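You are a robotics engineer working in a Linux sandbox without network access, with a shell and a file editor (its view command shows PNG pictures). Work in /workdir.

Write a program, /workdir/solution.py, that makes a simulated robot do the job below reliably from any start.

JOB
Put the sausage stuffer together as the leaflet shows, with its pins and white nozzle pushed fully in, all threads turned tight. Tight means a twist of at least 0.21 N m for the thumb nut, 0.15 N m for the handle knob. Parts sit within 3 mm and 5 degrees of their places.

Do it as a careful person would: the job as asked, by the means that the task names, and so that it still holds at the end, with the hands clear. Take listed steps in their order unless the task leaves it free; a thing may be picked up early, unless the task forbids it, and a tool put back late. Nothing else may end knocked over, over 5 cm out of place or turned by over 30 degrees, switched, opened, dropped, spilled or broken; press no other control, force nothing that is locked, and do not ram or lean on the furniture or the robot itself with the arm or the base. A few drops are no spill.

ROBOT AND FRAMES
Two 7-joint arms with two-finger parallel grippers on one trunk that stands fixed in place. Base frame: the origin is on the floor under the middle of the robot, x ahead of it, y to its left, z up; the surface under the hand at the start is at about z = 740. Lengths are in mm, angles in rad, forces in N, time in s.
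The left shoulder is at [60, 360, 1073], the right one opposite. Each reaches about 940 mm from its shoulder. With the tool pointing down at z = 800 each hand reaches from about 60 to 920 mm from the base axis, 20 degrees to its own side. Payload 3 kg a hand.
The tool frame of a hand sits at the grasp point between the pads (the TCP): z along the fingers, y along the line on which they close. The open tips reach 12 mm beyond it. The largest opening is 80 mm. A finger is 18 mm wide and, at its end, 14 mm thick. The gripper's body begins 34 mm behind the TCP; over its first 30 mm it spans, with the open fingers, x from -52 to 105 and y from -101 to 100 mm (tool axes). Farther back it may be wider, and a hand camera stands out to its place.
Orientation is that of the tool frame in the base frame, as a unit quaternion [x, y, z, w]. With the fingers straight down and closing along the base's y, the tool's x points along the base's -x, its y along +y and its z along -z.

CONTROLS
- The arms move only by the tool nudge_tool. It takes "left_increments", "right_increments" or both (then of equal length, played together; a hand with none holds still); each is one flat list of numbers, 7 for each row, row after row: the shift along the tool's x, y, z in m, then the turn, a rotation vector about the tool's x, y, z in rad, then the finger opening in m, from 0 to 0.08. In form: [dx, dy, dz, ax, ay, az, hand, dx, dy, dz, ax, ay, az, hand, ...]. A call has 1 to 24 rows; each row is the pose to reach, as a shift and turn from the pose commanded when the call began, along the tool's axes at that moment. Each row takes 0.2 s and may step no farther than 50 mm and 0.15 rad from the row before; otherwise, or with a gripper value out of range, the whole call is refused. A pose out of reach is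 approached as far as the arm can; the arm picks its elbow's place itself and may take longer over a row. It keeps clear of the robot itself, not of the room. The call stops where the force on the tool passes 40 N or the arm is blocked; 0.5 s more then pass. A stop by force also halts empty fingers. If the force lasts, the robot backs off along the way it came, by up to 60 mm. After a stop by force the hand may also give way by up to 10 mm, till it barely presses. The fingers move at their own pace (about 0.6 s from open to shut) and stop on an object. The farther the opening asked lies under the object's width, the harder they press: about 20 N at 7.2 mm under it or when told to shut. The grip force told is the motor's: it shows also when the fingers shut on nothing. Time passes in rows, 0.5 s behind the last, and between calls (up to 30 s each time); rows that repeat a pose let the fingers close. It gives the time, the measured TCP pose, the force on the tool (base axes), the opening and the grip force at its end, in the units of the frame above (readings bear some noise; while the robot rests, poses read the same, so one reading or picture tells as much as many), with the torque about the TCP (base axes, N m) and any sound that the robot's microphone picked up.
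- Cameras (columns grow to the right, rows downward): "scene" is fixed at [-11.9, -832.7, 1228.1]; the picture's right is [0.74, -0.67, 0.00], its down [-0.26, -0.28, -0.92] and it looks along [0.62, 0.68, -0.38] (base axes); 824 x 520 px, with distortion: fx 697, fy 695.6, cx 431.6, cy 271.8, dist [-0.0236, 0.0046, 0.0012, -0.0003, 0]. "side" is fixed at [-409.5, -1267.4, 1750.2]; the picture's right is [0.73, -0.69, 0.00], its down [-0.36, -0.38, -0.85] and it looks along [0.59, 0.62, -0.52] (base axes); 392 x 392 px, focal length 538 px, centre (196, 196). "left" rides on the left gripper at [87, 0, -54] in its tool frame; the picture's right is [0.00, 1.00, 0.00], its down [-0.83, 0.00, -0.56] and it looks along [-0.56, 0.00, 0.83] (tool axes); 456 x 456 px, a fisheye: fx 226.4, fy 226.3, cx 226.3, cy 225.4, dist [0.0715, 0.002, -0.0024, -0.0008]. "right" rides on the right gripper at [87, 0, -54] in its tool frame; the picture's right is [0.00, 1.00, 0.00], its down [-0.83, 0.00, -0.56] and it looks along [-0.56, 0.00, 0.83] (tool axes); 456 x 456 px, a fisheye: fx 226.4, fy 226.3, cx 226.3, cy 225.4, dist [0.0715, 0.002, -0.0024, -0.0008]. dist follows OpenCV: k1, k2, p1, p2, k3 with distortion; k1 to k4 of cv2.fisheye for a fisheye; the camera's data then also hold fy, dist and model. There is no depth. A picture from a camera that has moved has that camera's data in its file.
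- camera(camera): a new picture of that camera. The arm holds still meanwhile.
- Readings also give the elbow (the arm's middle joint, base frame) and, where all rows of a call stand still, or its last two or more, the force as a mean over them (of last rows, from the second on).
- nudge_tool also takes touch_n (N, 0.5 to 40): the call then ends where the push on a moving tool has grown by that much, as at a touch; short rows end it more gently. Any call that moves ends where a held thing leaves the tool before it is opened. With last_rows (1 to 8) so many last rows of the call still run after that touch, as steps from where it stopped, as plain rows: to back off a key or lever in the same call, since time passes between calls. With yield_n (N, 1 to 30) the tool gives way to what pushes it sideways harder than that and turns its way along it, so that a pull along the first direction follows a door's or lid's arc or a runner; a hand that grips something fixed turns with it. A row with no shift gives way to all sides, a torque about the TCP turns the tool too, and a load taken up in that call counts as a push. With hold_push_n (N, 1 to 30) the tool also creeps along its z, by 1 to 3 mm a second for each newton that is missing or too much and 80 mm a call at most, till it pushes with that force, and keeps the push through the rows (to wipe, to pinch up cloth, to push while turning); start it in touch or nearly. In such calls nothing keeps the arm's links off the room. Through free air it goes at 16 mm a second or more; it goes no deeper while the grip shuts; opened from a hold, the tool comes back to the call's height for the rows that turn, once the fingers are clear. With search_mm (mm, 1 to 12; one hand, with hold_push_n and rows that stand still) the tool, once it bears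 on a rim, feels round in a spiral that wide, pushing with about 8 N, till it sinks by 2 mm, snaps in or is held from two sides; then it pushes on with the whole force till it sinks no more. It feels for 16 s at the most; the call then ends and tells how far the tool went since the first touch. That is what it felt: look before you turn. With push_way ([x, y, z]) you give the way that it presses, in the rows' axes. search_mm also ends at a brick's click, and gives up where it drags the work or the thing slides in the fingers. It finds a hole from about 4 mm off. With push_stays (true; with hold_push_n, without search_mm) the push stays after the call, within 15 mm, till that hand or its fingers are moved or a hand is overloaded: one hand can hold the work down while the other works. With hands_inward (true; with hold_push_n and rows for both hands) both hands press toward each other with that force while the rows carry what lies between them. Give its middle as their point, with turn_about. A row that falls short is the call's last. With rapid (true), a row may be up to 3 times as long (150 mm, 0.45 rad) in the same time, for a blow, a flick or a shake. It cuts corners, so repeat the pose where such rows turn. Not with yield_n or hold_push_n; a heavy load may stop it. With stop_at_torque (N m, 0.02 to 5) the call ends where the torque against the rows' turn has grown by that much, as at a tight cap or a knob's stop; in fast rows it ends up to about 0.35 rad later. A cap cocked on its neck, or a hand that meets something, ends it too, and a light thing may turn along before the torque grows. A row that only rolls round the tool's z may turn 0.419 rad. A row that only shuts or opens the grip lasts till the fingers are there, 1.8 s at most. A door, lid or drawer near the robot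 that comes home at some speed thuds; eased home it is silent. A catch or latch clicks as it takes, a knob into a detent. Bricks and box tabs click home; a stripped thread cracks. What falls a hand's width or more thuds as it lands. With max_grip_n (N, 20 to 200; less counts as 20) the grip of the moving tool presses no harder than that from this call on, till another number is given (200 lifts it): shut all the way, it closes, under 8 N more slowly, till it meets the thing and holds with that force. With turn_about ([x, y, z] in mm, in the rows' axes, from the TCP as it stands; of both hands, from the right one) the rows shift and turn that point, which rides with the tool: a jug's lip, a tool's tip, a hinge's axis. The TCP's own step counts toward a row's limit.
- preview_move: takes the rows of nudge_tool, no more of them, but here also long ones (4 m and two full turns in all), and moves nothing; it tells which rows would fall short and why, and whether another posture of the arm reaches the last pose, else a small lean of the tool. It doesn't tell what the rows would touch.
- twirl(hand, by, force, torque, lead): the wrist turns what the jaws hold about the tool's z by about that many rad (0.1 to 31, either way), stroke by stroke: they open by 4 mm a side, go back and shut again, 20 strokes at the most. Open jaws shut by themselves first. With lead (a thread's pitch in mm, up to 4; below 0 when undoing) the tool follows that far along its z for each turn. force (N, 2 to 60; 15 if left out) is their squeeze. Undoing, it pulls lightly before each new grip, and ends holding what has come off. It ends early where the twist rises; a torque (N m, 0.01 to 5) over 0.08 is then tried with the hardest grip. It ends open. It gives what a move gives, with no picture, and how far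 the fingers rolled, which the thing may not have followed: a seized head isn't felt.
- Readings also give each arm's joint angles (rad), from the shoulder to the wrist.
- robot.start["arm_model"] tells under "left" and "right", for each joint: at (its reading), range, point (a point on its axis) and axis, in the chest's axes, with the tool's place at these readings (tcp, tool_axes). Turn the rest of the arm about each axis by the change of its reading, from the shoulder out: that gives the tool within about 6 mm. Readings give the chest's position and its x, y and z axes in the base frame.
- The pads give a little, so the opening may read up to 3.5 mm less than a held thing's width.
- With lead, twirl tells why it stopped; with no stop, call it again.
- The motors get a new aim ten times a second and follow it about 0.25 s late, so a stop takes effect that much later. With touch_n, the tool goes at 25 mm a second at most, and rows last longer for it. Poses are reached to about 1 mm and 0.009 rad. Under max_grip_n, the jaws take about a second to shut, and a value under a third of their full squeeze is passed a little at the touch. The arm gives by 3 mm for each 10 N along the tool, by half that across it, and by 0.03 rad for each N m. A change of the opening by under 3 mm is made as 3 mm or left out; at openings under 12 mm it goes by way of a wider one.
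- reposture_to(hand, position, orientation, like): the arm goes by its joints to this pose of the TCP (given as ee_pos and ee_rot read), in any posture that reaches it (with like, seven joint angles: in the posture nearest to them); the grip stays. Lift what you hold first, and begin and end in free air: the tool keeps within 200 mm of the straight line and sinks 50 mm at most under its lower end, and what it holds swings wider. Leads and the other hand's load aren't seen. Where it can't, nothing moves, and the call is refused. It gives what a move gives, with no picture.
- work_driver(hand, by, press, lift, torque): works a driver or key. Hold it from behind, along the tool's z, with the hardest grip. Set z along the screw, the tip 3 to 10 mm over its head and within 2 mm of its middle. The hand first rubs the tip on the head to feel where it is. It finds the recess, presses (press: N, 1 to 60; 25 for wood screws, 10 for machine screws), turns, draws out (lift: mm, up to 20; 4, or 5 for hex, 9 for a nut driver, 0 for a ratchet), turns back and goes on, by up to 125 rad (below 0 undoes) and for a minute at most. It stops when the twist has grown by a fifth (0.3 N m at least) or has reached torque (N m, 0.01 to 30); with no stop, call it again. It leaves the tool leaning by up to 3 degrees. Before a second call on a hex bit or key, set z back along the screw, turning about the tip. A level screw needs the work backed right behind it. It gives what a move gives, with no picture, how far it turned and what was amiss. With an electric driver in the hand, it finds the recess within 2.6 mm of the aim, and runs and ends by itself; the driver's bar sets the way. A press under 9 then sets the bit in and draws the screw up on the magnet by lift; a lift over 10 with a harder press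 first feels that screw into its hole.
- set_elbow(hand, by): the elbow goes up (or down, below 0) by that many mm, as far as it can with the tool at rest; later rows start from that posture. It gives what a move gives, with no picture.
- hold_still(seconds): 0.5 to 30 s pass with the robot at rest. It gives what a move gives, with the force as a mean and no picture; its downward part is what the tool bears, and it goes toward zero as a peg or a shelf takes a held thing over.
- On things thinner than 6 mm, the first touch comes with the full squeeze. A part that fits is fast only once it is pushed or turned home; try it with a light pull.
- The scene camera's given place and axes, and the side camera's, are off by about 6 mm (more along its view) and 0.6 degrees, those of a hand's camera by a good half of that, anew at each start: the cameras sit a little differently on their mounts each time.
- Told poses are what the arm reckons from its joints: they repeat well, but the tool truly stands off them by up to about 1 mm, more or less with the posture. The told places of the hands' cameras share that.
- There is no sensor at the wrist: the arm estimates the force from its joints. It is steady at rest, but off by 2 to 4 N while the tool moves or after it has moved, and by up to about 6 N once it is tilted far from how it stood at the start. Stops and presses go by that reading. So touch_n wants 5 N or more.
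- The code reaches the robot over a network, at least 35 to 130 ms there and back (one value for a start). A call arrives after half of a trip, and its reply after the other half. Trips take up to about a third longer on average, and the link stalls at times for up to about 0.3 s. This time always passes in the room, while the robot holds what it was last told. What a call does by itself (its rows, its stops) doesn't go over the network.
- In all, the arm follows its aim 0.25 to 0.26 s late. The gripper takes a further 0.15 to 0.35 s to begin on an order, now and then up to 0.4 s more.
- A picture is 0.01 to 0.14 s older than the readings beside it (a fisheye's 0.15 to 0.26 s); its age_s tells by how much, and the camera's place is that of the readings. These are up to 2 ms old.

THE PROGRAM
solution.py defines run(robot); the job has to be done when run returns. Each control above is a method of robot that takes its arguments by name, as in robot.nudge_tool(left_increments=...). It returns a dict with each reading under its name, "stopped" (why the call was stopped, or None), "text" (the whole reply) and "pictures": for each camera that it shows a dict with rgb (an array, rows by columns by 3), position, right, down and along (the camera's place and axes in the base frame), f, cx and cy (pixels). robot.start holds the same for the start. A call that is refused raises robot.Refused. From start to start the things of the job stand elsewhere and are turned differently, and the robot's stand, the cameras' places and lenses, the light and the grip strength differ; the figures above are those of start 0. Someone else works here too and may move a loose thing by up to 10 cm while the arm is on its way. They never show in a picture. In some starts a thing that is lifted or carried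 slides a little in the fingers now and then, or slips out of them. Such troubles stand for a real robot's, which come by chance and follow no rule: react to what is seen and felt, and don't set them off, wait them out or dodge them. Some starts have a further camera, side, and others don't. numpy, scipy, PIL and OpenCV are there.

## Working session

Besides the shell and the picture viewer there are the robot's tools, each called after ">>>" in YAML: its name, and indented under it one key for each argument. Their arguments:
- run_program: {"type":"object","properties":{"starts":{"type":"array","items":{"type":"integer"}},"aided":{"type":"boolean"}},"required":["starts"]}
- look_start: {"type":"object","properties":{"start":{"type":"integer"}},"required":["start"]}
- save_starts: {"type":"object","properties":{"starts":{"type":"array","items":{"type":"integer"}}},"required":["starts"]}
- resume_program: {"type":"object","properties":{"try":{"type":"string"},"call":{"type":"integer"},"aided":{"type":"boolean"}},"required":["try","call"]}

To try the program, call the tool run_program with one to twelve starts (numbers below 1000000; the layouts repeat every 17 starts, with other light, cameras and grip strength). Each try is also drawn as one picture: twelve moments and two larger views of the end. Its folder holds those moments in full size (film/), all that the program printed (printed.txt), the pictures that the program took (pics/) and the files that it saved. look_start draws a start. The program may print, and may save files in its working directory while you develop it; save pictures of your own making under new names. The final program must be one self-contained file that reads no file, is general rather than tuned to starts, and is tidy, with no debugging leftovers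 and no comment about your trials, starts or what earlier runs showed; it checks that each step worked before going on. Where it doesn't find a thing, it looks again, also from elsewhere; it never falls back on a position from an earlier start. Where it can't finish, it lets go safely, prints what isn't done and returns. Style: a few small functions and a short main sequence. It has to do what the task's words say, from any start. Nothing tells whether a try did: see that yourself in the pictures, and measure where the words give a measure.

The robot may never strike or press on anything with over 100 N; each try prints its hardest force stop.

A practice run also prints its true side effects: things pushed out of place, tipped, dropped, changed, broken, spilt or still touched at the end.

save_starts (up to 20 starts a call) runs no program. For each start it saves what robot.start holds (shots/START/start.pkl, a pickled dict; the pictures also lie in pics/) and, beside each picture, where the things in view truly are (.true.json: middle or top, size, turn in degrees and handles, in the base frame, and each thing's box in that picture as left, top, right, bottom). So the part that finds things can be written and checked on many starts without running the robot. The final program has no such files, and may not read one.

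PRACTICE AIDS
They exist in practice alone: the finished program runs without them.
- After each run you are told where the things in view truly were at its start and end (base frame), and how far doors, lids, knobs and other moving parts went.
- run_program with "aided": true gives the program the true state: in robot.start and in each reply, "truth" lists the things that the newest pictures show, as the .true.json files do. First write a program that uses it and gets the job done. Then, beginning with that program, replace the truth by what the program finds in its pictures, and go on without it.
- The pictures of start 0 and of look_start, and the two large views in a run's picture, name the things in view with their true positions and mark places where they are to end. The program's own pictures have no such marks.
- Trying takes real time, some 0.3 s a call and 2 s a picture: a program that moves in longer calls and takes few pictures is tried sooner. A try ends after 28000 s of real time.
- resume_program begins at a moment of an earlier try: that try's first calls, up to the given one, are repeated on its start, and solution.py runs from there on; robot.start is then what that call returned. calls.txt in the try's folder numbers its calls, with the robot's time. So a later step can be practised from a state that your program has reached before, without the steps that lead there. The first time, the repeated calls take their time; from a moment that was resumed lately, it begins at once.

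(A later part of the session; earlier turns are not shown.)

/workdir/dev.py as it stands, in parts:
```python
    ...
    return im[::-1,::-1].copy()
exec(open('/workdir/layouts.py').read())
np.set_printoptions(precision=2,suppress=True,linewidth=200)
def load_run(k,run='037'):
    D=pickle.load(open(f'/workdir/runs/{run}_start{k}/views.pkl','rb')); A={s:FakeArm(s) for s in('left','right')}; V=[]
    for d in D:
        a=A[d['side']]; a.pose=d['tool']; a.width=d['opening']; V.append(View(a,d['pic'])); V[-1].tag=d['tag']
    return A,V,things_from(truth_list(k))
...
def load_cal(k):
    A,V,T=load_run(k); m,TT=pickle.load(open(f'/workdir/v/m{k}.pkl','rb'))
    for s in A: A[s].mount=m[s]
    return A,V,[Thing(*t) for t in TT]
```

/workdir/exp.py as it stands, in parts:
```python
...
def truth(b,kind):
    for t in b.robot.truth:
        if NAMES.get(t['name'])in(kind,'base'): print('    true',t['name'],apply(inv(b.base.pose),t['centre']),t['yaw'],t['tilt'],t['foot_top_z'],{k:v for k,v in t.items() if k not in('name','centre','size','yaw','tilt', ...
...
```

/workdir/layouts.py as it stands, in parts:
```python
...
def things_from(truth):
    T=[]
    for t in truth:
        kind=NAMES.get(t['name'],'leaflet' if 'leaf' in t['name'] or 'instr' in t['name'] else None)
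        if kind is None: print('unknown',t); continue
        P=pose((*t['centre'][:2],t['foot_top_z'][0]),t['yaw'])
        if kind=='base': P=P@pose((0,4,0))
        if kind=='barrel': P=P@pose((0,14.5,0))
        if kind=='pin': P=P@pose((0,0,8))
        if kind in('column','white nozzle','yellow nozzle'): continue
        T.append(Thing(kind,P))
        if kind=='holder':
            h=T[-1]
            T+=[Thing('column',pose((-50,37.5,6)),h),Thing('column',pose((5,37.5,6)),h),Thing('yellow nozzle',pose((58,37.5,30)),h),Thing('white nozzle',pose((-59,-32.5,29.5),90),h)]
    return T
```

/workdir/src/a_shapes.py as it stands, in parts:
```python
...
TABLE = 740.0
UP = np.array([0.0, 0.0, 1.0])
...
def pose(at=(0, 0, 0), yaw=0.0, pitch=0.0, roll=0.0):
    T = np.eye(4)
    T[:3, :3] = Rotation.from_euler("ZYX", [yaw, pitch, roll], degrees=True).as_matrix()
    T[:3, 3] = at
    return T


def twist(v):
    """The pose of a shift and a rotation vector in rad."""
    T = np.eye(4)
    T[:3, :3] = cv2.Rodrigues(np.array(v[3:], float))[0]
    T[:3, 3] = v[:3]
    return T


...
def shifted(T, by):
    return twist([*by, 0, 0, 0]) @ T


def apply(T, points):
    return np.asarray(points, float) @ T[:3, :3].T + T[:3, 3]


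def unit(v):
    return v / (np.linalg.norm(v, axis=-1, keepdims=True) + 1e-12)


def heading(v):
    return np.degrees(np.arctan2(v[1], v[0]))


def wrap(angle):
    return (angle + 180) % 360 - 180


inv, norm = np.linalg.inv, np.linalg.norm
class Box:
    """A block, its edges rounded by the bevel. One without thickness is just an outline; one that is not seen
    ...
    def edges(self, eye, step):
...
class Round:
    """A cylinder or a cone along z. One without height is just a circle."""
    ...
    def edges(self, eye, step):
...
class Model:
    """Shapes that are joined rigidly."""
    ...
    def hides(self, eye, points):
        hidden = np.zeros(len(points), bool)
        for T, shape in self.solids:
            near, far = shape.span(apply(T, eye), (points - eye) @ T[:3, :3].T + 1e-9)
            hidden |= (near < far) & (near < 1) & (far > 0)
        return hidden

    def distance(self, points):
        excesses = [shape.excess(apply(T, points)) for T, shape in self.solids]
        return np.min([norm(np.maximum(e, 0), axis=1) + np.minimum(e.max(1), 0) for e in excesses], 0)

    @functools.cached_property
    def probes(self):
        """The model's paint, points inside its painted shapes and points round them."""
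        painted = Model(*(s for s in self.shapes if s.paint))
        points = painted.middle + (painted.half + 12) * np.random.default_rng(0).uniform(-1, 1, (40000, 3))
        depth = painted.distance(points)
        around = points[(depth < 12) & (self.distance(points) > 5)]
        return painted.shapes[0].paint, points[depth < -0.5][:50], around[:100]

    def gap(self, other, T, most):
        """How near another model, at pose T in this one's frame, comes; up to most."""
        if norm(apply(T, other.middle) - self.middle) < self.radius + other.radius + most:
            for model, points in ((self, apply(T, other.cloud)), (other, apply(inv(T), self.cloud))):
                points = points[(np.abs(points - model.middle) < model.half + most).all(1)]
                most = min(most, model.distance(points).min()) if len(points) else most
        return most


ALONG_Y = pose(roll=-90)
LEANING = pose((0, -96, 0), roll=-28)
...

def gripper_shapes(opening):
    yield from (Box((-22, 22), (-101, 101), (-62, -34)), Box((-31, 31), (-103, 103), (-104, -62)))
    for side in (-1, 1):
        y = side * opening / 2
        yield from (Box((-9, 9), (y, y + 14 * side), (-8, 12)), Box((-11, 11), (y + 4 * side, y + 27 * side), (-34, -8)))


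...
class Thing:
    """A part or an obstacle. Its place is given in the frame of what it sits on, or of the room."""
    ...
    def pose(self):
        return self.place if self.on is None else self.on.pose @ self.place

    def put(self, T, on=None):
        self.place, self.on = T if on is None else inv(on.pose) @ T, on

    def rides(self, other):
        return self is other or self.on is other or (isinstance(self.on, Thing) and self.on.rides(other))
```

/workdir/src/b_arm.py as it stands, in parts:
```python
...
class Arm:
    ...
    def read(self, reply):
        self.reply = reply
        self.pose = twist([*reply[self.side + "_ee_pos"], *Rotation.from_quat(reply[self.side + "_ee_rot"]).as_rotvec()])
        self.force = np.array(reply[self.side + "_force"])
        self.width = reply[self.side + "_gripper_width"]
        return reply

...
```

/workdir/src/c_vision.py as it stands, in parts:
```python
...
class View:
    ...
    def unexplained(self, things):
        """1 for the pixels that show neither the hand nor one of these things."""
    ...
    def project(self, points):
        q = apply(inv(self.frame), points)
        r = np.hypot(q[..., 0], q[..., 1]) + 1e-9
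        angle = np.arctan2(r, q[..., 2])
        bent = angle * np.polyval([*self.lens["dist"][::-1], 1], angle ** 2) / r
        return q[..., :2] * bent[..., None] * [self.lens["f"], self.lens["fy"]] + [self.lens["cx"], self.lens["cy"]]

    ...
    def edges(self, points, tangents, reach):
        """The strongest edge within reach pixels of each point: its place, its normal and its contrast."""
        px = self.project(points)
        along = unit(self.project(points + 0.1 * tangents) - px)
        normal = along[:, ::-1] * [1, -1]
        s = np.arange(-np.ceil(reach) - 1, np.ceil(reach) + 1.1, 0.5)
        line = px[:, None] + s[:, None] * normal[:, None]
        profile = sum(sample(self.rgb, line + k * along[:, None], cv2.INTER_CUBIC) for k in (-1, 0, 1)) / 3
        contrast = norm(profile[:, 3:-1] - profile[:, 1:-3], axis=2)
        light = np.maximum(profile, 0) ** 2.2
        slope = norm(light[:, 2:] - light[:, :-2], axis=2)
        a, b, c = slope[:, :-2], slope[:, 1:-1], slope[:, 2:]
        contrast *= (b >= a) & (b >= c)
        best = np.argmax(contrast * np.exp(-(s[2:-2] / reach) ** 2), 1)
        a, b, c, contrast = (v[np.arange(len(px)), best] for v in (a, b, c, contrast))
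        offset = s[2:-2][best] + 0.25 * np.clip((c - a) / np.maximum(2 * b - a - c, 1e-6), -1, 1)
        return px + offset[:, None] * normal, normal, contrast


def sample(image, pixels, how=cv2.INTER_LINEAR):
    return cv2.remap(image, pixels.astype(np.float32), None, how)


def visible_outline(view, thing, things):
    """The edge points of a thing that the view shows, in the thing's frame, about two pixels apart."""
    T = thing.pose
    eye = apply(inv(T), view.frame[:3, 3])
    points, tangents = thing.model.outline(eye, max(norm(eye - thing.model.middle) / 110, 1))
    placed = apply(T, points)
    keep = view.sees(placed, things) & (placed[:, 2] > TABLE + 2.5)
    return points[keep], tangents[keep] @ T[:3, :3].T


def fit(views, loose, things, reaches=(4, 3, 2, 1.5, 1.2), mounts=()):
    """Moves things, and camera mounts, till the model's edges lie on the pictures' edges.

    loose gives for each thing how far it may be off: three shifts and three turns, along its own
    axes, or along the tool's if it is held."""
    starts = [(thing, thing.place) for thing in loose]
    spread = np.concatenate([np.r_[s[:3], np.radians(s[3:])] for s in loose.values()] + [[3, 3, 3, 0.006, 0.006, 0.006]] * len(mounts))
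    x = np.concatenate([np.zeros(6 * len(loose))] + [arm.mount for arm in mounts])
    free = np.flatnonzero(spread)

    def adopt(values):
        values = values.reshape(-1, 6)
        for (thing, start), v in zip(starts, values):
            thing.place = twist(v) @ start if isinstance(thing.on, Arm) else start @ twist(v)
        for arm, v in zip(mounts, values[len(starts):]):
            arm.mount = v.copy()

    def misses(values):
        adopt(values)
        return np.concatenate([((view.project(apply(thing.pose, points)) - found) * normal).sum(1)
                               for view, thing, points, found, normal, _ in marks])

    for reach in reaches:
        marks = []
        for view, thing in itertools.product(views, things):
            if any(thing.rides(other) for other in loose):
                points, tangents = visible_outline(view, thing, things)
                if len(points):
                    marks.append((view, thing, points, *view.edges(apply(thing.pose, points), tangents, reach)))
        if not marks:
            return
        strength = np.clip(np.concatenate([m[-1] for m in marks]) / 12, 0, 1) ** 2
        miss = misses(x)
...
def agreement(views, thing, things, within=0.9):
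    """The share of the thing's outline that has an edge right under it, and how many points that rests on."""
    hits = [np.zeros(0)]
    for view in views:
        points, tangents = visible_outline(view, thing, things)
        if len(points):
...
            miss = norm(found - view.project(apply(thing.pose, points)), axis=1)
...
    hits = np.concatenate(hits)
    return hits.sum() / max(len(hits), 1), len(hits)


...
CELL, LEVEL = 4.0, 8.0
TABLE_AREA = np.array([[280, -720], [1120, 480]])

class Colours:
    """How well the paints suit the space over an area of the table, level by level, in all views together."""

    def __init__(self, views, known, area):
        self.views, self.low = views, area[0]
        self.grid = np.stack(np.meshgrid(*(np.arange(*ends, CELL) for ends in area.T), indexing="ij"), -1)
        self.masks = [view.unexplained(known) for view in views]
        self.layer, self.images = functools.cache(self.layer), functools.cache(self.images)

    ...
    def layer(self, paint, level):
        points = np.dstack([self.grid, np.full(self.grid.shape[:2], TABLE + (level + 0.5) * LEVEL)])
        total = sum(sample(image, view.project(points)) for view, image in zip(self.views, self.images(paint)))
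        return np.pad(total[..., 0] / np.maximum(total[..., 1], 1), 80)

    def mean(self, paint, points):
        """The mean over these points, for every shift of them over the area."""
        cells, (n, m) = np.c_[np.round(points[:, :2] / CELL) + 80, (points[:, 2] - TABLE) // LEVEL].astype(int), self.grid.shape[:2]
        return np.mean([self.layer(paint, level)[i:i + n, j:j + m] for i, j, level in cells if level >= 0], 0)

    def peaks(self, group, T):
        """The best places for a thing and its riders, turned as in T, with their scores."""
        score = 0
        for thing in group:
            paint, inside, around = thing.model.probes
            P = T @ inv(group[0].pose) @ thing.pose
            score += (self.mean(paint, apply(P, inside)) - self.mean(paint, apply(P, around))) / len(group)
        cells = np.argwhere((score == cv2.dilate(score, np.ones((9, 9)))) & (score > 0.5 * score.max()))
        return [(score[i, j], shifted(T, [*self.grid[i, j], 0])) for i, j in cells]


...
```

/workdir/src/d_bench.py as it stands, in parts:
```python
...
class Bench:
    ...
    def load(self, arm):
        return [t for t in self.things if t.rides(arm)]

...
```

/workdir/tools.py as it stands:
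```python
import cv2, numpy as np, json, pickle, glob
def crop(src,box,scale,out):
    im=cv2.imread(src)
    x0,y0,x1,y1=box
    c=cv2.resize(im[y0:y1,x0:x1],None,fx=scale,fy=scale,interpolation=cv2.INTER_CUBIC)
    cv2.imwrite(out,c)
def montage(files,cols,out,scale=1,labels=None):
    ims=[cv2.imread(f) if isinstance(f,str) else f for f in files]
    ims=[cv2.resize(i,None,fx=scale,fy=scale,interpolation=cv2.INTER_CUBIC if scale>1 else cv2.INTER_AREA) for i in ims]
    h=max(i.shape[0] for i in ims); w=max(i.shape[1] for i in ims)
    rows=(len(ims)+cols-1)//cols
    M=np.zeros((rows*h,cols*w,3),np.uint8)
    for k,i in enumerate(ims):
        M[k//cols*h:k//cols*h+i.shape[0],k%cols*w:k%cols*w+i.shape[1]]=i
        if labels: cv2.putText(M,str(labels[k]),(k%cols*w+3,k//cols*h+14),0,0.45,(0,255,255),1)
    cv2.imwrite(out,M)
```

View /workdir/v/a.png

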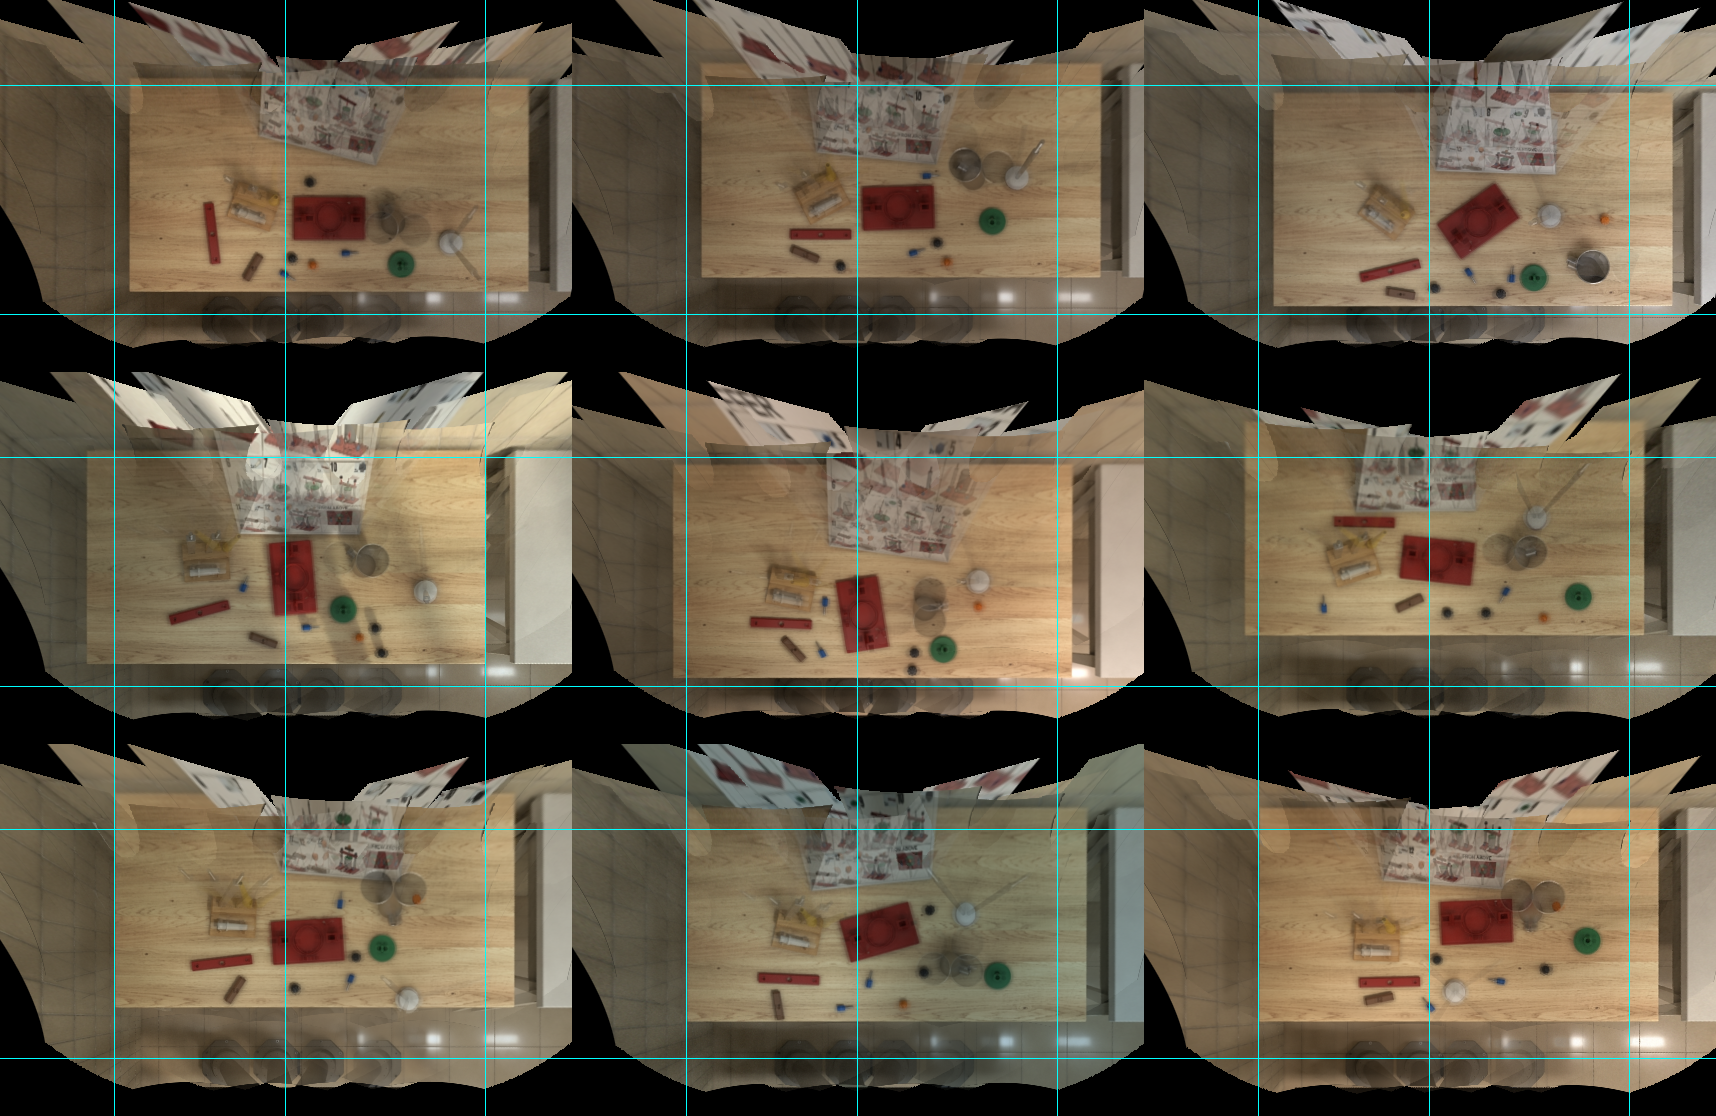

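```bash
cd /workdir
python - <<'E'
s=open('src/a_shapes.py').read()
a=s.index('    @functools.cached_property'); b=s.index('    def gap(self, other')
s=s[:a]+'''    def probes(self, T):
        """The paint; and for the model at pose T points inside that paint, and points that are seen beside the model."""
        painted = Model(*(s for s in self.shapes if s.paint))
        points = painted.middle + (painted.half + 14) * np.random.default_rng(0).uniform(-1, 1, (30000, 3))
        depth = painted.distance(points)
        around = points[(depth < 14) & (self.distance(points) > 4)]
        for x, y in ((0, 0), (0.4, 0), (-0.4, 0), (0, 0.4), (0, -0.4)):
            ray = 1000 * np.array([x, y, 1]) @ T[:3, :3]
            around = around[~self.hides(ray, around - 0.3 * ray)]
        return painted.shapes[0].paint, apply(T, points[depth < -0.5][:50]), apply(T, around[:100])

'''+s[b:]
a=s.index('ALONG_Y = '); b=s.index('def gripper_shapes')
s=s[:a]+'''LYING = pose(roll=90)
LEANING = pose((0, -96, 0), roll=-28)


def base_shapes():
    yield from (Box((-125, 125), (-78, 70), (0, 16), paint="red", bevel=3), Round(48.9, (16, 24.2)), Round(45.85, (24.2, 24.2)),
                Round(3.2, (16, 45), (67.4, 50)))
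    for side in (-1, 1):
        x = 88 * side
        yield from (Box((x - 16.8, x + 16.8), (-12.8, 12.8), (16, 56)), Box((x - 10.55, x + 10.55), (-7.55, 7.55), (56, 56)),
                    Box((15.4 * side, 21.2 * side), (-67, -55), (16, 44)))
        yield from (Round(3.5, (y, y), (x, 40.5), LYING) for y in (-12.8, 12.8))


def nozzle_model(tip, paint):
    return Model(*(Round(r, z, paint=paint) for r, z in ((9.8, (0, 25)), (15.3, (25, 31)), ((11.2, tip), (31, 115)))))


MODELS = {
    "base": Model(*base_shapes()),
    "holder": Model(Box((-80, 80), (-62.5, 12.5), (0, 6), seen=False), Box((-80, 80), (12.5, 62.5), (0, 30), paint="wood"),
                    *(Box((x, x + 8), (-53, -12), (6, 26), seen=False) for x in (-50, 27))),
    "leaflet": Model(Box((-210, 210), (0, 2), (3, 300), LEANING), Box((-210, 210), (0, 2), (3, 150), LEANING, False, "paper"),
                     Box((-130, 130), (-60, 97), (0, 3), seen=False), Box((-130, 130), (0, 45), (0, 170), seen=False)),
    "yellow nozzle": nozzle_model(5.3, "yellow"),
    "white nozzle": nozzle_model(8.5, "white"),
    "column": Model(Box((-10, 10), (-7, 7), (0, 150), paint="steel"), Round(3.7, (150, 176))),
    "pin": Model(Box((-9, 9), (-8, 8), (4, 30), paint="blue", bevel=2), Round(2.9, (-29.2, 4))),
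    "barrel": Model(Round(43, (0, 115)), Round(38, (100, 115), seen=False, paint="black"), Round(40.1, (115, 115)),
                    Round(14.5, (41, 72), (0, 24.5), LYING), Round(10.8, (72, 72), (0, 24.5), LYING)),
    "plunger": Model(Round(38.8, (0, 20), paint="white"), Round(7, (20, 190)), Round(3.8, (190, 219))),
    "cover": Model(Round(39, (0, 8), seen=False), Round(46, (8, 12), paint="green"), Round(15, (12, 28)), Round(7.7, (28, 28))),
    "bar": Model(Box((-106, 106), (-16, 16), (0, 12), paint="red"), Round(8.1, (12, 12)),
                 *(Round(4.8, (12, 12), (x, 0)) for x in (-88, 88))),
    "handle": Model(Box((-50, 50), (-13, 13), (0, 16), paint="brown", bevel=0.8), Round(5, (16, 16))),
    "nut": Model(Round(9, (0, 8), seen=False), Round(15.7, (8, 21.5), paint="black")),
    "knob": Model(Round(9, (0, 8), seen=False), Round(13.8, (8, 23.3), paint="orange")),
}
# After what turn about its own axis a thing is the same again; those that are not named are round.
PERIODS = {"base": 360, "holder": 360, "leaflet": 360, "barrel": 360, "column": 180, "pin": 180, "bar": 180, "handle": 180}
HOLDER_LOAD = [("column", pose((-50, 37.5, 6))), ("column", pose((5, 37.5, 6))), ("yellow nozzle", pose((58, 37.5, 30))),
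               ("white nozzle", pose((-59, -32.5, 29.5), 90) @ LYING)]
# The ways in which a part can lie, the usual one first: how far its axis is tipped, and its turn about that axis.
RESTS = {
    "yellow nozzle": [(0, 0), (96.8, 0)], "white nozzle": [(94.6, 0), (0, 0)], "column": [(0, 0), (90, 0), (90, 90)],
    "pin": [(90, 0), (180, 0)], "barrel": [(0, 0), (180, 0), (90, 65), (90, -65)], "plunger": [(0, 0), (100, 0)],
    "cover": [(0, 0), (180, 0), (153, 0)], "bar": [(0, 0), (90, 0)], "handle": [(0, 0), (90, 0)],
    "nut": [(0, 0), (90, 0), (180, 0)], "knob": [(0, 0), (90, 0), (180, 0)],
}


def rests(kind):
    """These ways as poses on the table, with the thing's middle over the origin."""
    model, turns = MODELS[kind], [pose(roll=tip) @ pose(yaw=spin) for tip, spin in RESTS.get(kind, [(0, 0)])]
    return [shifted(T, [0, -apply(T, model.middle * UP)[1], TABLE - apply(T, model.cloud)[:, 2].min()]) for T in turns]


def turnings(kind, rest, step):
    """A rest in all its different turns on the table."""
    period = PERIODS.get(kind, 1) if abs(rest[2, 2]) > 0.99 else 360
    return [pose(yaw=yaw) @ rest for yaw in range(0, period, step)]


'''+s[b:]
open('src/a_shapes.py','w').write(s)

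s=open('src/c_vision.py').read()
s=s.replace('''def sample(image''','''    def pad_edges(self):
        """The borders of the black finger pads: points and tangents."""
        lines = [((8.4, 9.6, -4), (0, 0, 11.5)), ((-6.5, 9.1, -6.3), (13, 0, 0)), ((8.4, 3, 9.2), (0, 4, 0)), ((-9, 2, -6.3), (0, 4, 0))]
        marks = np.array([[np.add(start, (0, self.opening / 2, 0)) + k * np.array(along), along]
                          for start, along in lines for k in np.linspace(0, 1, 8)])
        marks = np.vstack([marks, marks * [1, -1, 1]])
        return apply(self.tool, marks[:, 0]), unit(marks[:, 1]) @ self.tool[:3, :3].T

    def hits(self, points, tangents, within):
        """For each point, from 0 to 1, whether an edge runs right under it."""
        found, _, contrast = self.edges(points, tangents, 2.8 * within)
        return np.clip(contrast / 10, 0, 1) * np.exp(-(norm(found - self.project(points), axis=1) / within) ** 2)


def sample(image''').replace('''contrast


    def pad_edges''','''contrast

    def pad_edges''')
s=s.replace('''        marks = []
        for view, thing in itertools.product(views, things):''','''        marks = [(view, Thing(None, pose()), view.pad_edges()[0], *view.edges(*view.pad_edges(), reach))
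                 for view in views if view.arm in mounts]
        for view, thing in itertools.product(views, things):''')
s=s.replace('''            found, _, contrast = view.edges(apply(thing.pose, points), tangents, 2.8 * within)
            miss = norm(found - view.project(apply(thing.pose, points)), axis=1)
            hits.append(np.clip(contrast / 10, 0, 1) * np.exp(-(miss / within) ** 2))
''','''            hits.append(view.hits(apply(thing.pose, points), tangents, within))
''')
s=s.replace('''thing.place = twist(v) @ start if isinstance(thing.on, Arm) else start @ twist(v)''','''thing.place = twist(v) @ start if isinstance(thing.on, Arm) else start @ twist(v) if thing.on else jogged(start, v)''')
s=s.replace('''three turns, along its own
    axes, or along the tool's if it is held."""''','''three turns, along the tool's axes if it
    is held, along its own if it sits on something, else along the room's."""''')
s=s.replace('''def fit(views''','''def jogged(T, v):
    """A pose shifted, and turned on the spot, along the room's axes."""
    return pose(T[:3, 3]) @ twist(v) @ shifted(T, -T[:3, 3])


def fit(views''')
a=s.index('    def peaks(self')
s=s[:a]+'''    def peaks(self, probes, T):
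        """The best places for these probes, turned as in T, with their scores."""
        score = np.mean([self.mean(paint, apply(T, inside)) - self.mean(paint, apply(T, around)) for paint, inside, around in probes], 0)
        cells = np.argwhere((score == cv2.dilate(score, np.ones((9, 9)))) & (score > 0.5 * score.max()))
        return [(score[i, j], shifted(T, [*self.grid[i, j], 0])) for i, j in cells]


def guesses(group, colours, rest):
    """Poses at which the colours suit a thing in this rest, with its riders."""
    probes = [t.model.probes(rest @ inv(group[0].pose) @ t.pose) for t in group]
    return [(score, T @ rest) for turned in turnings(group[0].kind, rest, 10) for score, T in colours.peaks(probes, turned @ inv(rest))]


def find(thing, views, things, ways, area=TABLE_AREA):
    """Searches the area for a thing that rests in one of these ways, and leaves it at the best place. Tells how well that suits."""
    group = [thing] + [t for t in things if t is not thing and t.rides(thing) and t.kind != "column"]
    colours = Colours(views, [t for t in things if not t.rides(thing)], area)

    def rated(score, T, reaches=()):
        thing.put(T)
        fit(views, {thing: FLAT}, things, reaches)
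        share, count = np.array([agreement(views, t, things, 1 if reaches else 2) for t in group]).T
        return score ** 0.5 * (share - 0.2) @ count / (count.sum() + 200) ** 0.5, score, thing.pose, share @ count / (count.sum() + 1)

    best = sorted((g for rest in ways for g in guesses(group, colours, rest)), key=lambda g: -g[0])[:40 * len(ways) + 40]
    best = sorted((rated(*g) for g in best), key=lambda g: -g[0])[:12]
    _, score, T, share = max((rated(g[1], g[2], (6, 4, 2.5, 1.5)) for g in best), key=lambda g: g[0], default=(0, 0, thing.pose, 0))
    thing.put(T)
    return score, share


def find_pads(views):
    """Sets the mount of these views' camera roughly, by where the finger pads appear."""
    def hits(shift):
        views[0].arm.mount = np.r_[shift, 0.0, 0.0, 0.0]
        return sum(view.hits(*view.pad_edges(), 2).sum() for view in views[:3])

    hits(max(itertools.product(np.arange(-9, 10, 1.5), np.arange(-9, 10, 1.5), range(-12, 13, 4)), key=hits))
'''
s=s.replace('''def visible_outline''','''FLAT = (6, 6, 0, 0, 0, 4)


def visible_outline''')
open('src/c_vision.py','w').write(s)
s=open('layouts.py').read()
s=s.replace("P=P@pose((0,0,8))","P=P@pose((0,0,8))@LYING")
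s=s[:s.index("            T+=[Thing('column'")]+"            T+=[Thing(k,p,h) for k,p in HOLDER_LOAD]\n    return T\n"
open('layouts.py','w').write(s)
E
cat > t2.py <<'E'
exec(open('dev.py').read())
import time,sys
for k in map(int,sys.argv[1:]):
    A,V,T=load_run(k); W=[v for v in V if v.tag=='survey']; things=[]
    T=things_from(pickle.load(open(f'runs/037_start{k}/truth.pkl','rb'))['truth'])
    s=f'{k}: '; t0=time.time(); R=[]
    for a in A.values():
        w=[v for v in W if v.arm is a]; find_pads(w); fit(w,{},[],(4,2.5,1.5),[a])
    for kind in('base','leaflet','holder','cover','plunger','barrel','bar','pin','pin','knob','handle','nut','nut'):
        t=Thing(kind,pose()); things+=[t]+[Thing(k,p,t) for k,p in HOLDER_LOAD if kind=='holder']; R.append((t,find(t,W,things,rests(kind)[:1])))
        if kind=='base': fit(W,{t:FLAT},things,(4,2.5,1.5,1.2),list(A.values()))
    fit(W,{t:FLAT for t,_ in R if t.kind!='leaflet'},things,(2,1.5,1.2),list(A.values()))
    for g,r in R:
        kind=g.kind; u=min((t for t in T if t.kind==kind),key=lambda t:norm(t.pose[:2,3]-g.pose[:2,3])); a=wrap(heading(g.pose[:,0])-heading(u.pose[:,0]))
        a=a if PERIODS.get(kind)==360 or kind=='pin' else wrap(2*a)/2 if kind in PERIODS else 0
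        s+='%s %.2f %.2f %.1f/%.0f|'%(kind[:4],*r,norm(u.pose[:2,3]-g.pose[:2,3]),a)
    m=pickle.load(open(f'v/m{k}.pkl','rb'))[0]
    print(s,round(time.time()-t0),[np.r_[(a.mount-m[n])[:3],np.degrees((a.mount-m[n])[3:])] for n,a in A.items()],flush=True)
E
(python t2.py 17 18 19 20 21 > v/o1.txt 2>&1 &) ; python t2.py 22 23 24 25; sleep 45; cat v/o1.txt
```

```text
22: base 0.00 0.00 743.4/96|leaf 0.00 0.00 1007.3/90|hold 0.00 0.00 777.9/73|cove 0.00 0.00 801.9/0|plun 0.00 0.00 957.8/0|barr 0.00 0.00 807.9/-15|bar 0.55 0.65 1.1/-0|pin 0.58 0.59 2.1/-1|pin 0.61 0.63 0.3/3|knob 0.74 0.77 0.4/0|hand 0.50 0.80 0.8/0|nut 0.47 0.72 1.2/0|nut 0.54 0.73 0.9/0| 23 [array([-0.67, -0.58, -0.1 , -0.04, -0.06, -0.  ]), array([-0.97, -0.74, -0.  , -0.03,  0.02, -0.02])]
23: base 0.00 0.00 717.0/86|leaf 0.00 0.00 1047.3/95|hold 0.00 0.00 809.4/93|cove 0.00 0.00 762.1/0|plun 0.00 0.00 663.0/0|barr 0.00 0.00 909.1/77|bar 0.73 0.64 1.3/-0|pin 0.54 0.61 1.1/-0|pin 0.56 0.52 2.3/-1|knob 0.38 0.53 1.2/0|hand 0.55 0.67 1.4/-0|nut 0.56 0.64 1.3/0|nut 0.49 0.53 1.7/0| 23 [array([-0.94, -0.21, -0.45,  0.08,  0.  ,  0.  ]), array([-1.27, -0.33, -0.85,  0.06, -0.01, -0.02])]
24: base 0.00 0.00 740.0/-106|leaf 0.00 0.00 1001.6/84|hold 0.00 0.00 766.9/102|cove 0.00 0.00 764.3/0|plun 0.00 0.00 883.5/0|barr 0.00 0.00 708.6/18|bar 0.69 0.72 0.9/1|pin 0.61 0.62 1.0/1|pin 0.59 0.64 3.5/-2|knob 0.74 0.71 0.9/0|hand 0.49 0.73 0.5/0|nut 0.56 0.64 0.5/0|nut 0.55 0.72 1.6/0| 25 [array([-0.67, -0.17, -0.57, -0.06,  0.02,  0.01]), array([-1.61,  0.19,  0.47,  0.05,  0.13, -0.01])]
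25: base 0.00 0.00 795.4/88|leaf 0.00 0.00 1002.2/94|hold 0.00 0.00 728.2/92|cove 0.00 0.00 896.3/0|plun 0.00 0.00 541.0/0|barr 0.00 0.00 886.1/91|bar 0.65 0.64 2.2/0|pin 0.55 0.58 1.6/0|pin 0.55 0.57 1.0/-0|knob 0.39 0.54 1.7/0|hand 0.54 0.64 2.1/-0|nut 0.53 0.62 2.0/0|nut 0.52 0.65 1.8/0| 24 [array([-1.52,  0.42,  0.47,  0.17, -0.07, -0.02]), array([-1.26, -0.07,  0.52,  0.1 , -0.02, -0.01])]
numpy/_core/fromnumeric.py:3860: RuntimeWarning: Mean of empty slice.
  return _methods._mean(a, axis=axis, dtype=dtype,
numpy/_core/_methods.py:144: RuntimeWarning: invalid value encountered in scalar divide
  ret = ret.dtype.type(ret / rcount)
17: base 0.00 0.00 657.3/90|leaf 0.00 0.00 974.0/104|hold 0.00 0.00 685.4/109|cove 0.00 0.00 623.7/0|plun 0.00 0.00 794.2/0|barr 0.00 0.00 725.0/-118|bar 0.69 0.74 1.4/-0|pin 0.53 0.57 2.1/4|pin 0.55 0.57 2.7/1|knob 0.71 0.71 1.1/0|hand 0.49 0.79 1.0/-0|nut 0.52 0.77 1.7/0|nut 0.49 0.72 1.3/0| 23 [array([-1.29, -0.75, -0.25, -0.05, -0.02,  0.03]), array([-0.31, -0.02, -0.7 ,  0.03, -0.11,  0.01])]
18: base 0.00 0.00 690.3/88|leaf 0.00 0.00 942.8/96|hold 0.00 0.00 718.0/62|cove 0.00 0.00 781.4/0|plun 0.00 0.00 950.7/0|barr 0.00 0.00 875.8/-152|bar 0.67 0.75 1.3/0|pin 0.58 0.65 2.3/1|pin 0.56 0.60 1.7/1|knob 0.70 0.72 1.7/0|hand 0.52 0.74 1.6/-0|nut 0.59 0.74 0.7/0|nut 0.54 0.71 1.8/0| 23 [array([-1.08, -0.41, -0.19, -0.05, -0.03, -0.  ]), array([-0.47,  0.66, -0.33,  0.11, -0.09, -0.01])]
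19: base 0.00 0.00 645.6/-125|leaf 0.00 0.00 921.9/92|hold 0.00 0.00 673.4/126|cove 0.00 0.00 562.7/0|plun 0.00 0.00 769.1/0|barr 0.00 0.00 716.8/-155|bar 0.38 0.48 92.4/-1|pin 0.62 0.63 2.4/0|pin 0.54 0.60 2.2/2|knob 0.73 0.71 1.6/0|hand 0.51 0.78 0.9/0|nut 0.56 0.72 1.2/0|nut 0.59 0.71 1.3/0| 24 [array([-0.69, -0.24, -0.49, -0.11,  0.03, -0.02]), array([-0.69, -0.06, -0.37, -0.06, -0.03,  0.04])]
20: base 0.00 0.00 679.9/175|leaf 0.00 0.00 929.2/90|hold 0.00 0.00 784.3/86|cove 0.00 0.00 603.1/0|plun 0.00 0.00 798.7/0|barr 0.00 0.00 773.7/-140|bar 0.63 0.63 1.7/0|pin 0.67 0.55 0.7/-0|pin 0.61 0.50 1.2/1|knob 0.68 0.63 1.1/0|hand 0.43 0.67 1.0/-0|nut 0.57 0.60 0.9/0|nut 0.58 0.59 0.7/0| 23 [array([ 0.69, -2.11, -0.26, -0.09, -0.07, -0.11]), array([-1.43,  0.33, -0.37,  0.12,  0.08, -0.03])]
21: base 0.00 0.00 552.9/171|leaf 0.00 0.00 865.2/98|hold 0.00 0.00 680.8/102|cove 0.00 0.00 522.6/0|plun 0.00 0.00 788.8/0|barr 0.00 0.00 618.4/-8|bar 0.67 0.68 0.5/0|pin 0.62 0.57 1.7/-2|pin 0.67 0.62 0.5/1|knob 0.75 0.67 0.8/0|hand 0.56 0.64 1.4/0|nut 0.59 0.69 1.1/0|nut 0.50 0.67 1.1/0| 23 [array([ 0.41, -0.33, -0.37, -0.13,  0.02,  0.01]), array([-0.12, -0.04, -0.1 , -0.07,  0.01,  0.11])]
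numpy/_core/fromnumeric.py:3860: RuntimeWarning: Mean of empty slice.
  return _methods._mean(a, axis=axis, dtype=dtype,
numpy/_core/_methods.py:144: RuntimeWarning: invalid value encountered in scalar divide
  ret = ret.dtype.type(ret / rcount)
```

```bash
cd /workdir; python - <<'E'
s=open('src/a_shapes.py').read()
s=s.replace('''            ray = 1000 * np.array([x, y, 1]) @ T[:3, :3]
            around = around[~self.hides(ray, around - 0.3 * ray)]''','''            ray = np.array([x, y, 1]) @ T[:3, :3]
            around = around[~self.hides(1e5 * ray, around - 300 * ray)]''')
open('src/a_shapes.py','w').write(s)
s=open('t2.py').read()
s=s.replace("[np.r_[(a.mount-m[n])[:3],np.degrees((a.mount-m[n])[3:])] for n,a in A.items()]","*[np.degrees(a.mount[3:]) for a in A.values()]")
open('t2.py','w').write(s)
E
python t2.py 17 18 19 20 21 > v/o1.txt 2>&1 & python t2.py 22 23 24 25; wait; cat v/o1.txt
```

```text
22: base 0.68 0.65 1.1/-0|leaf 0.59 0.77 1.2/1|hold 0.50 0.62 1.1/0|cove 0.73 0.78 1.0/0|plun 0.45 0.81 0.8/0|barr 0.00 0.00 807.9/-15|bar 0.63 0.72 0.9/-0|pin 0.58 0.60 2.0/-1|pin 0.62 0.62 0.7/3|knob 0.73 0.78 0.3/0|hand 0.48 0.82 0.5/0|nut 0.47 0.76 1.0/0|nut 0.53 0.75 0.8/0| 46 [-0.14 -0.02  0.07] [-0.11  0.1   0.44]
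23: base 0.66 0.53 0.0/-0|leaf 0.58 0.48 16.2/5|hold 0.47 0.70 0.7/-0|cove 0.78 0.78 1.1/0|plun 0.68 0.86 1.1/0|barr 0.00 0.00 909.1/77|bar 0.72 0.78 0.5/-0|pin 0.53 0.73 0.8/-0|pin 0.55 0.62 1.8/-1|knob 0.36 0.60 0.5/0|hand 0.52 0.79 0.8/-0|nut 0.57 0.78 0.5/0|nut 0.51 0.74 0.9/0| 48 [-0.03 -0.18  0.22] [-0.35 -0.23  0.14]
24: base 0.68 0.62 1.1/-0|leaf 0.60 0.38 13.2/-4|hold 0.48 0.67 1.0/0|cove 0.72 0.74 1.5/0|plun 0.61 0.82 0.9/0|barr 0.00 0.00 708.6/18|bar 0.66 0.76 1.2/1|pin 0.60 0.65 1.2/1|pin 0.54 0.61 3.6/-2|knob 0.68 0.71 1.1/0|hand 0.45 0.80 0.7/0|nut 0.56 0.76 2.0/0|nut 0.54 0.68 0.8/0| 48 [ 0.04  0.01 -0.04] [-0.02  0.11  0.02]
25: base 0.62 0.56 1.5/0|leaf 0.54 0.39 23.7/-7|hold 0.48 0.69 1.1/0|cove 0.74 0.80 1.2/0|plun 0.67 0.87 1.3/0|barr 0.00 0.00 886.1/91|bar 0.66 0.76 1.7/0|pin 0.60 0.68 0.4/-0|pin 0.57 0.66 1.3/0|knob 0.38 0.57 1.4/0|hand 0.51 0.71 1.3/-0|nut 0.51 0.78 1.4/0|nut 0.53 0.75 1.3/0| 49 [-0.34  0.19 -0.28] [ 0.08 -0.06  0.04]
numpy/_core/fromnumeric.py:3860: RuntimeWarning: Mean of empty slice.
  return _methods._mean(a, axis=axis, dtype=dtype,
numpy/_core/_methods.py:144: RuntimeWarning: invalid value encountered in scalar divide
  ret = ret.dtype.type(ret / rcount)
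17: base 0.65 0.65 1.0/-0|leaf 0.60 0.73 2.0/-0|hold 0.50 0.66 0.7/-0|cove 0.64 0.74 1.1/0|plun 0.74 0.84 0.8/0|barr 0.00 0.00 725.0/-118|bar 0.65 0.74 1.0/-0|pin 0.52 0.57 1.5/3|pin 0.53 0.60 2.1/-3|knob 0.68 0.71 0.8/0|hand 0.48 0.80 0.7/-0|nut 0.51 0.78 1.2/0|nut 0.49 0.73 1.1/0| 48 [-0.05  0.25 -0.19] [-0.23  0.13 -0.09]
18: base 0.69 0.67 0.9/-0|leaf 0.57 0.36 13.4/-3|hold 0.50 0.67 0.9/-0|cove 0.75 0.76 0.8/0|plun 0.58 0.80 0.1/0|barr 0.00 0.00 875.8/-152|bar 0.67 0.77 0.8/0|pin 0.55 0.67 1.9/1|pin 0.54 0.61 1.0/-1|knob 0.70 0.77 1.4/0|hand 0.51 0.77 1.2/-0|nut 0.58 0.76 0.3/0|nut 0.48 0.73 1.4/0| 47 [-0.08 -0.04 -0.21] [ 0.16  0.29 -0.09]
19: base 0.67 0.70 0.9/0|leaf 0.51 0.35 52.6/-8|hold 0.43 0.70 0.3/-0|cove 0.75 0.79 1.0/0|plun 0.64 0.85 1.1/0|barr 0.00 0.00 716.8/-155|bar 0.57 0.85 1.3/-0|pin 0.65 0.67 2.5/1|pin 0.54 0.65 2.4/1|knob 0.74 0.75 1.5/0|hand 0.49 0.81 1.1/0|nut 0.59 0.75 1.4/0|nut 0.56 0.74 1.4/0| 48 [-0.14  0.02  0.03] [-0.07  0.02 -0.17]
20: base 0.65 0.55 0.9/-0|leaf 0.58 0.73 1.9/-0|hold 0.46 0.65 1.1/0|cove 0.68 0.74 0.3/0|plun 0.61 0.78 0.7/0|barr 0.00 0.00 773.7/-140|bar 0.59 0.73 1.3/0|pin 0.69 0.62 0.5/-0|pin 0.62 0.62 1.1/0|knob 0.68 0.76 0.7/0|hand 0.40 0.73 0.9/-0|nut 0.59 0.73 0.7/0|nut 0.60 0.76 0.3/0| 49 [-0.27 -0.49  0.12] [-0.12 -0.31 -0.05]
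21: base 0.62 0.62 0.4/0|leaf 0.58 0.61 0.1/0|hold 0.48 0.70 0.3/1|cove 0.73 0.77 1.1/0|plun 0.63 0.85 0.2/0|barr 0.00 0.00 618.4/-8|bar 0.66 0.74 0.4/0|pin 0.63 0.60 2.1/-2|pin 0.67 0.68 0.4/1|knob 0.73 0.74 0.5/0|hand 0.54 0.73 0.7/0|nut 0.59 0.82 0.6/0|nut 0.47 0.79 0.5/0| 48 [0.18 0.   0.19] [-0.06 -0.22 -0.05]
numpy/_core/fromnumeric.py:3860: RuntimeWarning: Mean of empty slice.
  return _methods._mean(a, axis=axis, dtype=dtype,
numpy/_core/_methods.py:144: RuntimeWarning: invalid value encountered in scalar divide
  ret = ret.dtype.type(ret / rcount)
```

```bash
cd /workdir; python - <<'E'
s=open('src/a_shapes.py').read()
s=s.replace('''        for x, y in ((0, 0), (0.4, 0), (-0.4, 0), (0, 0.4), (0, -0.4)):
            ray = np.array([x, y, 1]) @ T[:3, :3]
            around = around[~self.hides(1e5 * ray, around - 300 * ray)]
''','''        around = around[~self.hides(1e5 * T[2, :3], around - 300 * T[2, :3])]
''')
open('src/a_shapes.py','w').write(s)
s=open('src/c_vision.py').read()
s=s.replace('''        self.views, self.low = views, area[0]
        self.grid = np.stack(np.meshgrid(*(np.arange(*ends, CELL) for ends in area.T), indexing="ij"), -1)
        self.masks = [view.unexplained(known) for view in views]
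''','''        self.coarse = np.stack(np.meshgrid(*(np.arange(*ends, 3 * CELL) for ends in area.T), indexing="ij"), -1)
        self.views, self.masks, self.grid = views, [view.unexplained(known) for view in views], finer(self.coarse)
''')
s=s.replace('''np.dstack([self.grid, np.full(self.grid.shape[:2], TABLE + (level + 0.5) * LEVEL)])
        total = sum(sample(image, view.project(points))''','''np.dstack([self.coarse, np.full(self.coarse.shape[:2], TABLE + (level + 0.5) * LEVEL)])
        total = sum(sample(image, finer(view.project(points)))''')
s=s.replace('''class Colours:''','''def finer(grid):
    return cv2.resize(grid, None, fx=3, fy=3)


class Colours:''')
s=s.replace("return np.mean([self.layer(paint, level)[i:i + n, j:j + m] for i, j, level in cells if level >= 0], 0)","cells = cells[cells[:, 2] >= 0]\n        return sum(self.layer(paint, level)[i:i + n, j:j + m] for i, j, level in cells) / len(cells)")
s=s.replace('''    _, score, T, share = max((rated(g[1], g[2], (6, 4, 2.5, 1.5)) for''','''    reaches = np.geomspace(max(6, thing.model.radius / 16), 1.5, 4 + int(thing.model.radius / 100))
    _, score, T, share = max((rated(g[1], g[2], reaches) for''').replace("1 if reaches else 2","1 if len(reaches) else 2")
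open('src/c_vision.py','w').write(s)
s=open('t2.py').read()
s=s.replace("        s+='%s","        if kind in('barrel','leaflet') or norm(u.pose[:2,3]-g.pose[:2,3])>2.5 or abs(a)>4: s+='%s")
open('t2.py','w').write(s)
E
python t2.py 17 18 19 20 21 > v/o1.txt 2>&1 & python t2.py 22 23 24 25; wait; cat v/o1.txt; python -m cProfile -s tottime t2.py 17 | head -22 | cut -c1-150
```

```text
22: leaf 0.51 0.77 1.2/1|barr 0.50 0.62 0.7/-0| 53 [-0.13 -0.02  0.07] [-0.11  0.11  0.43]
23: leaf 0.53 0.79 0.5/0|barr 0.53 0.68 0.8/0| 51 [-0.02 -0.17  0.22] [-0.34 -0.22  0.14]
24: leaf 0.56 0.82 1.3/-0|barr 0.50 0.62 1.1/-0|pin 0.52 0.61 3.9/-2| 53 [ 0.04  0.02 -0.03] [-0.01  0.08  0.02]
25: leaf 0.42 0.46 57.5/6|barr 0.50 0.65 1.2/21| 56 [-0.34  0.19 -0.28] [ 0.08 -0.07  0.04]
17: leaf 0.37 0.38 113.2/5|barr 0.54 0.60 1.2/-125| 53 [-0.05  0.25 -0.2 ] [-0.23  0.12 -0.08]
18: leaf 0.52 0.72 1.1/0|barr 0.50 0.65 0.7/0| 53 [-0.07 -0.03 -0.21] [ 0.17  0.29 -0.09]
19: leaf 0.47 0.36 19.8/-6|barr 0.56 0.74 0.7/-0|pin 0.59 0.68 2.5/1| 52 [-0.14  0.02  0.03] [-0.06  0.02 -0.17]
20: leaf 0.43 0.37 24.1/8|barr 0.60 0.66 0.8/1| 56 [-0.25 -0.49  0.12] [-0.13 -0.33 -0.05]
21: leaf 0.48 0.36 6.8/4|barr 0.54 0.58 0.6/146| 54 [0.19 0.   0.19] [-0.05 -0.22 -0.05]
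17: leaf 0.37 0.38 113.2/5|barr 0.54 0.60 1.2/-125| 71 [-0.05  0.25 -0.2 ] [-0.23  0.12 -0.08]
         45148431 function calls (44594101 primitive calls) in 72.255 seconds

   Ordered by: internal time

   ncalls  tottime  percall  cumtime  percall filename:lineno(function)
   845575    7.057    0.000    7.057    0.000 {method 'reduce' of 'numpy.ufunc' objects}
    53741    6.051    0.000    6.051    0.000 {remap}
    18824    4.537    0.000   14.818    0.001 a_shapes.py:71(edges)
    17655    3.070    0.000   15.633    0.001 c_vision.py:65(edges)
   650086    2.830    0.000    2.972    0.000 a_shapes.py:43(apply)
   170352    2.430    0.000    8.015    0.000 numeric.py:1556(cross)
   101209    2.346    0.000    7.369    0.000 c_vision.py:47(project)
  1237944    2.313    0.000    3.629    0.000 numeric.py:1420(normalize_axis_tuple)
    41687    2.175    0.000    8.857    0.000 a_shapes.py:143(hides)
431424/215712    2.079    0.000    3.148    0.000 numeric.py:1219(roll)
    30419    1.712    0.000    4.865    0.000 a_shapes.py:101(edges)
   127848    1.522    0.000    4.713    0.000 a_shapes.py:83(span)
    12904    1.485    0.000   21.458    0.002 c_vision.py:54(sees)
   243356    1.463    0.000    3.267    0.000 _linalg.py:557(inv)
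   303530    1.373    0.000    4.448    0.000 _linalg.py:2623(norm)
   511056    1.367    0.000    5.048    0.000 numeric.py:1482(moveaxis)
```

```bash
cd /workdir; cat > t1.py <<'E'
exec(open('dev.py').read())
ims=[]
for k in (17,21,25):
    A,V,T=load_cal(k); W=[v for v in V if v.tag=='survey']; b=[t for t in T if t.kind=='barrel'][0]
    for v in W[:4]+W[5:7]:
        c=v.project(apply(b.pose,[0,0,40])); s=2.6; M=np.array([[s,0,150-c[0]*s],[0,s,150-c[1]*s]])
        im=cv2.warpAffine(v.rgb,M,(300,300),flags=cv2.INTER_CUBIC).clip(0,255).astype(np.uint8)[...,::-1].copy()
        q=(v.project(apply(b.pose,[0,-80,24]))-c)*s+150; cv2.circle(im,tuple(q.astype(int)),2,(255,255,0),-1); ims.append(im)
    P=b.pose; r=[]
    for a in range(0,360,20): b.put(P@pose(yaw=a)); s,n=agreement(W,b,T,1); r.append(round((s-.2)*n))
    print(r)
montage(ims,6,'v/a.png')
E
python t1.py
```

```text
[502, 435, 422, 425, 429, 414, 402, 419, 419, 403, 395, 415, 417, 396, 411, 410, 402, 418]
[533, 472, 452, 432, 438, 449, 470, 467, 455, 454, 456, 454, 464, 466, 444, 441, 454, 477]
[511, 446, 405, 405, 390, 371, 375, 379, 373, 374, 374, 365, 387, 392, 410, 414, 404, 445]
```

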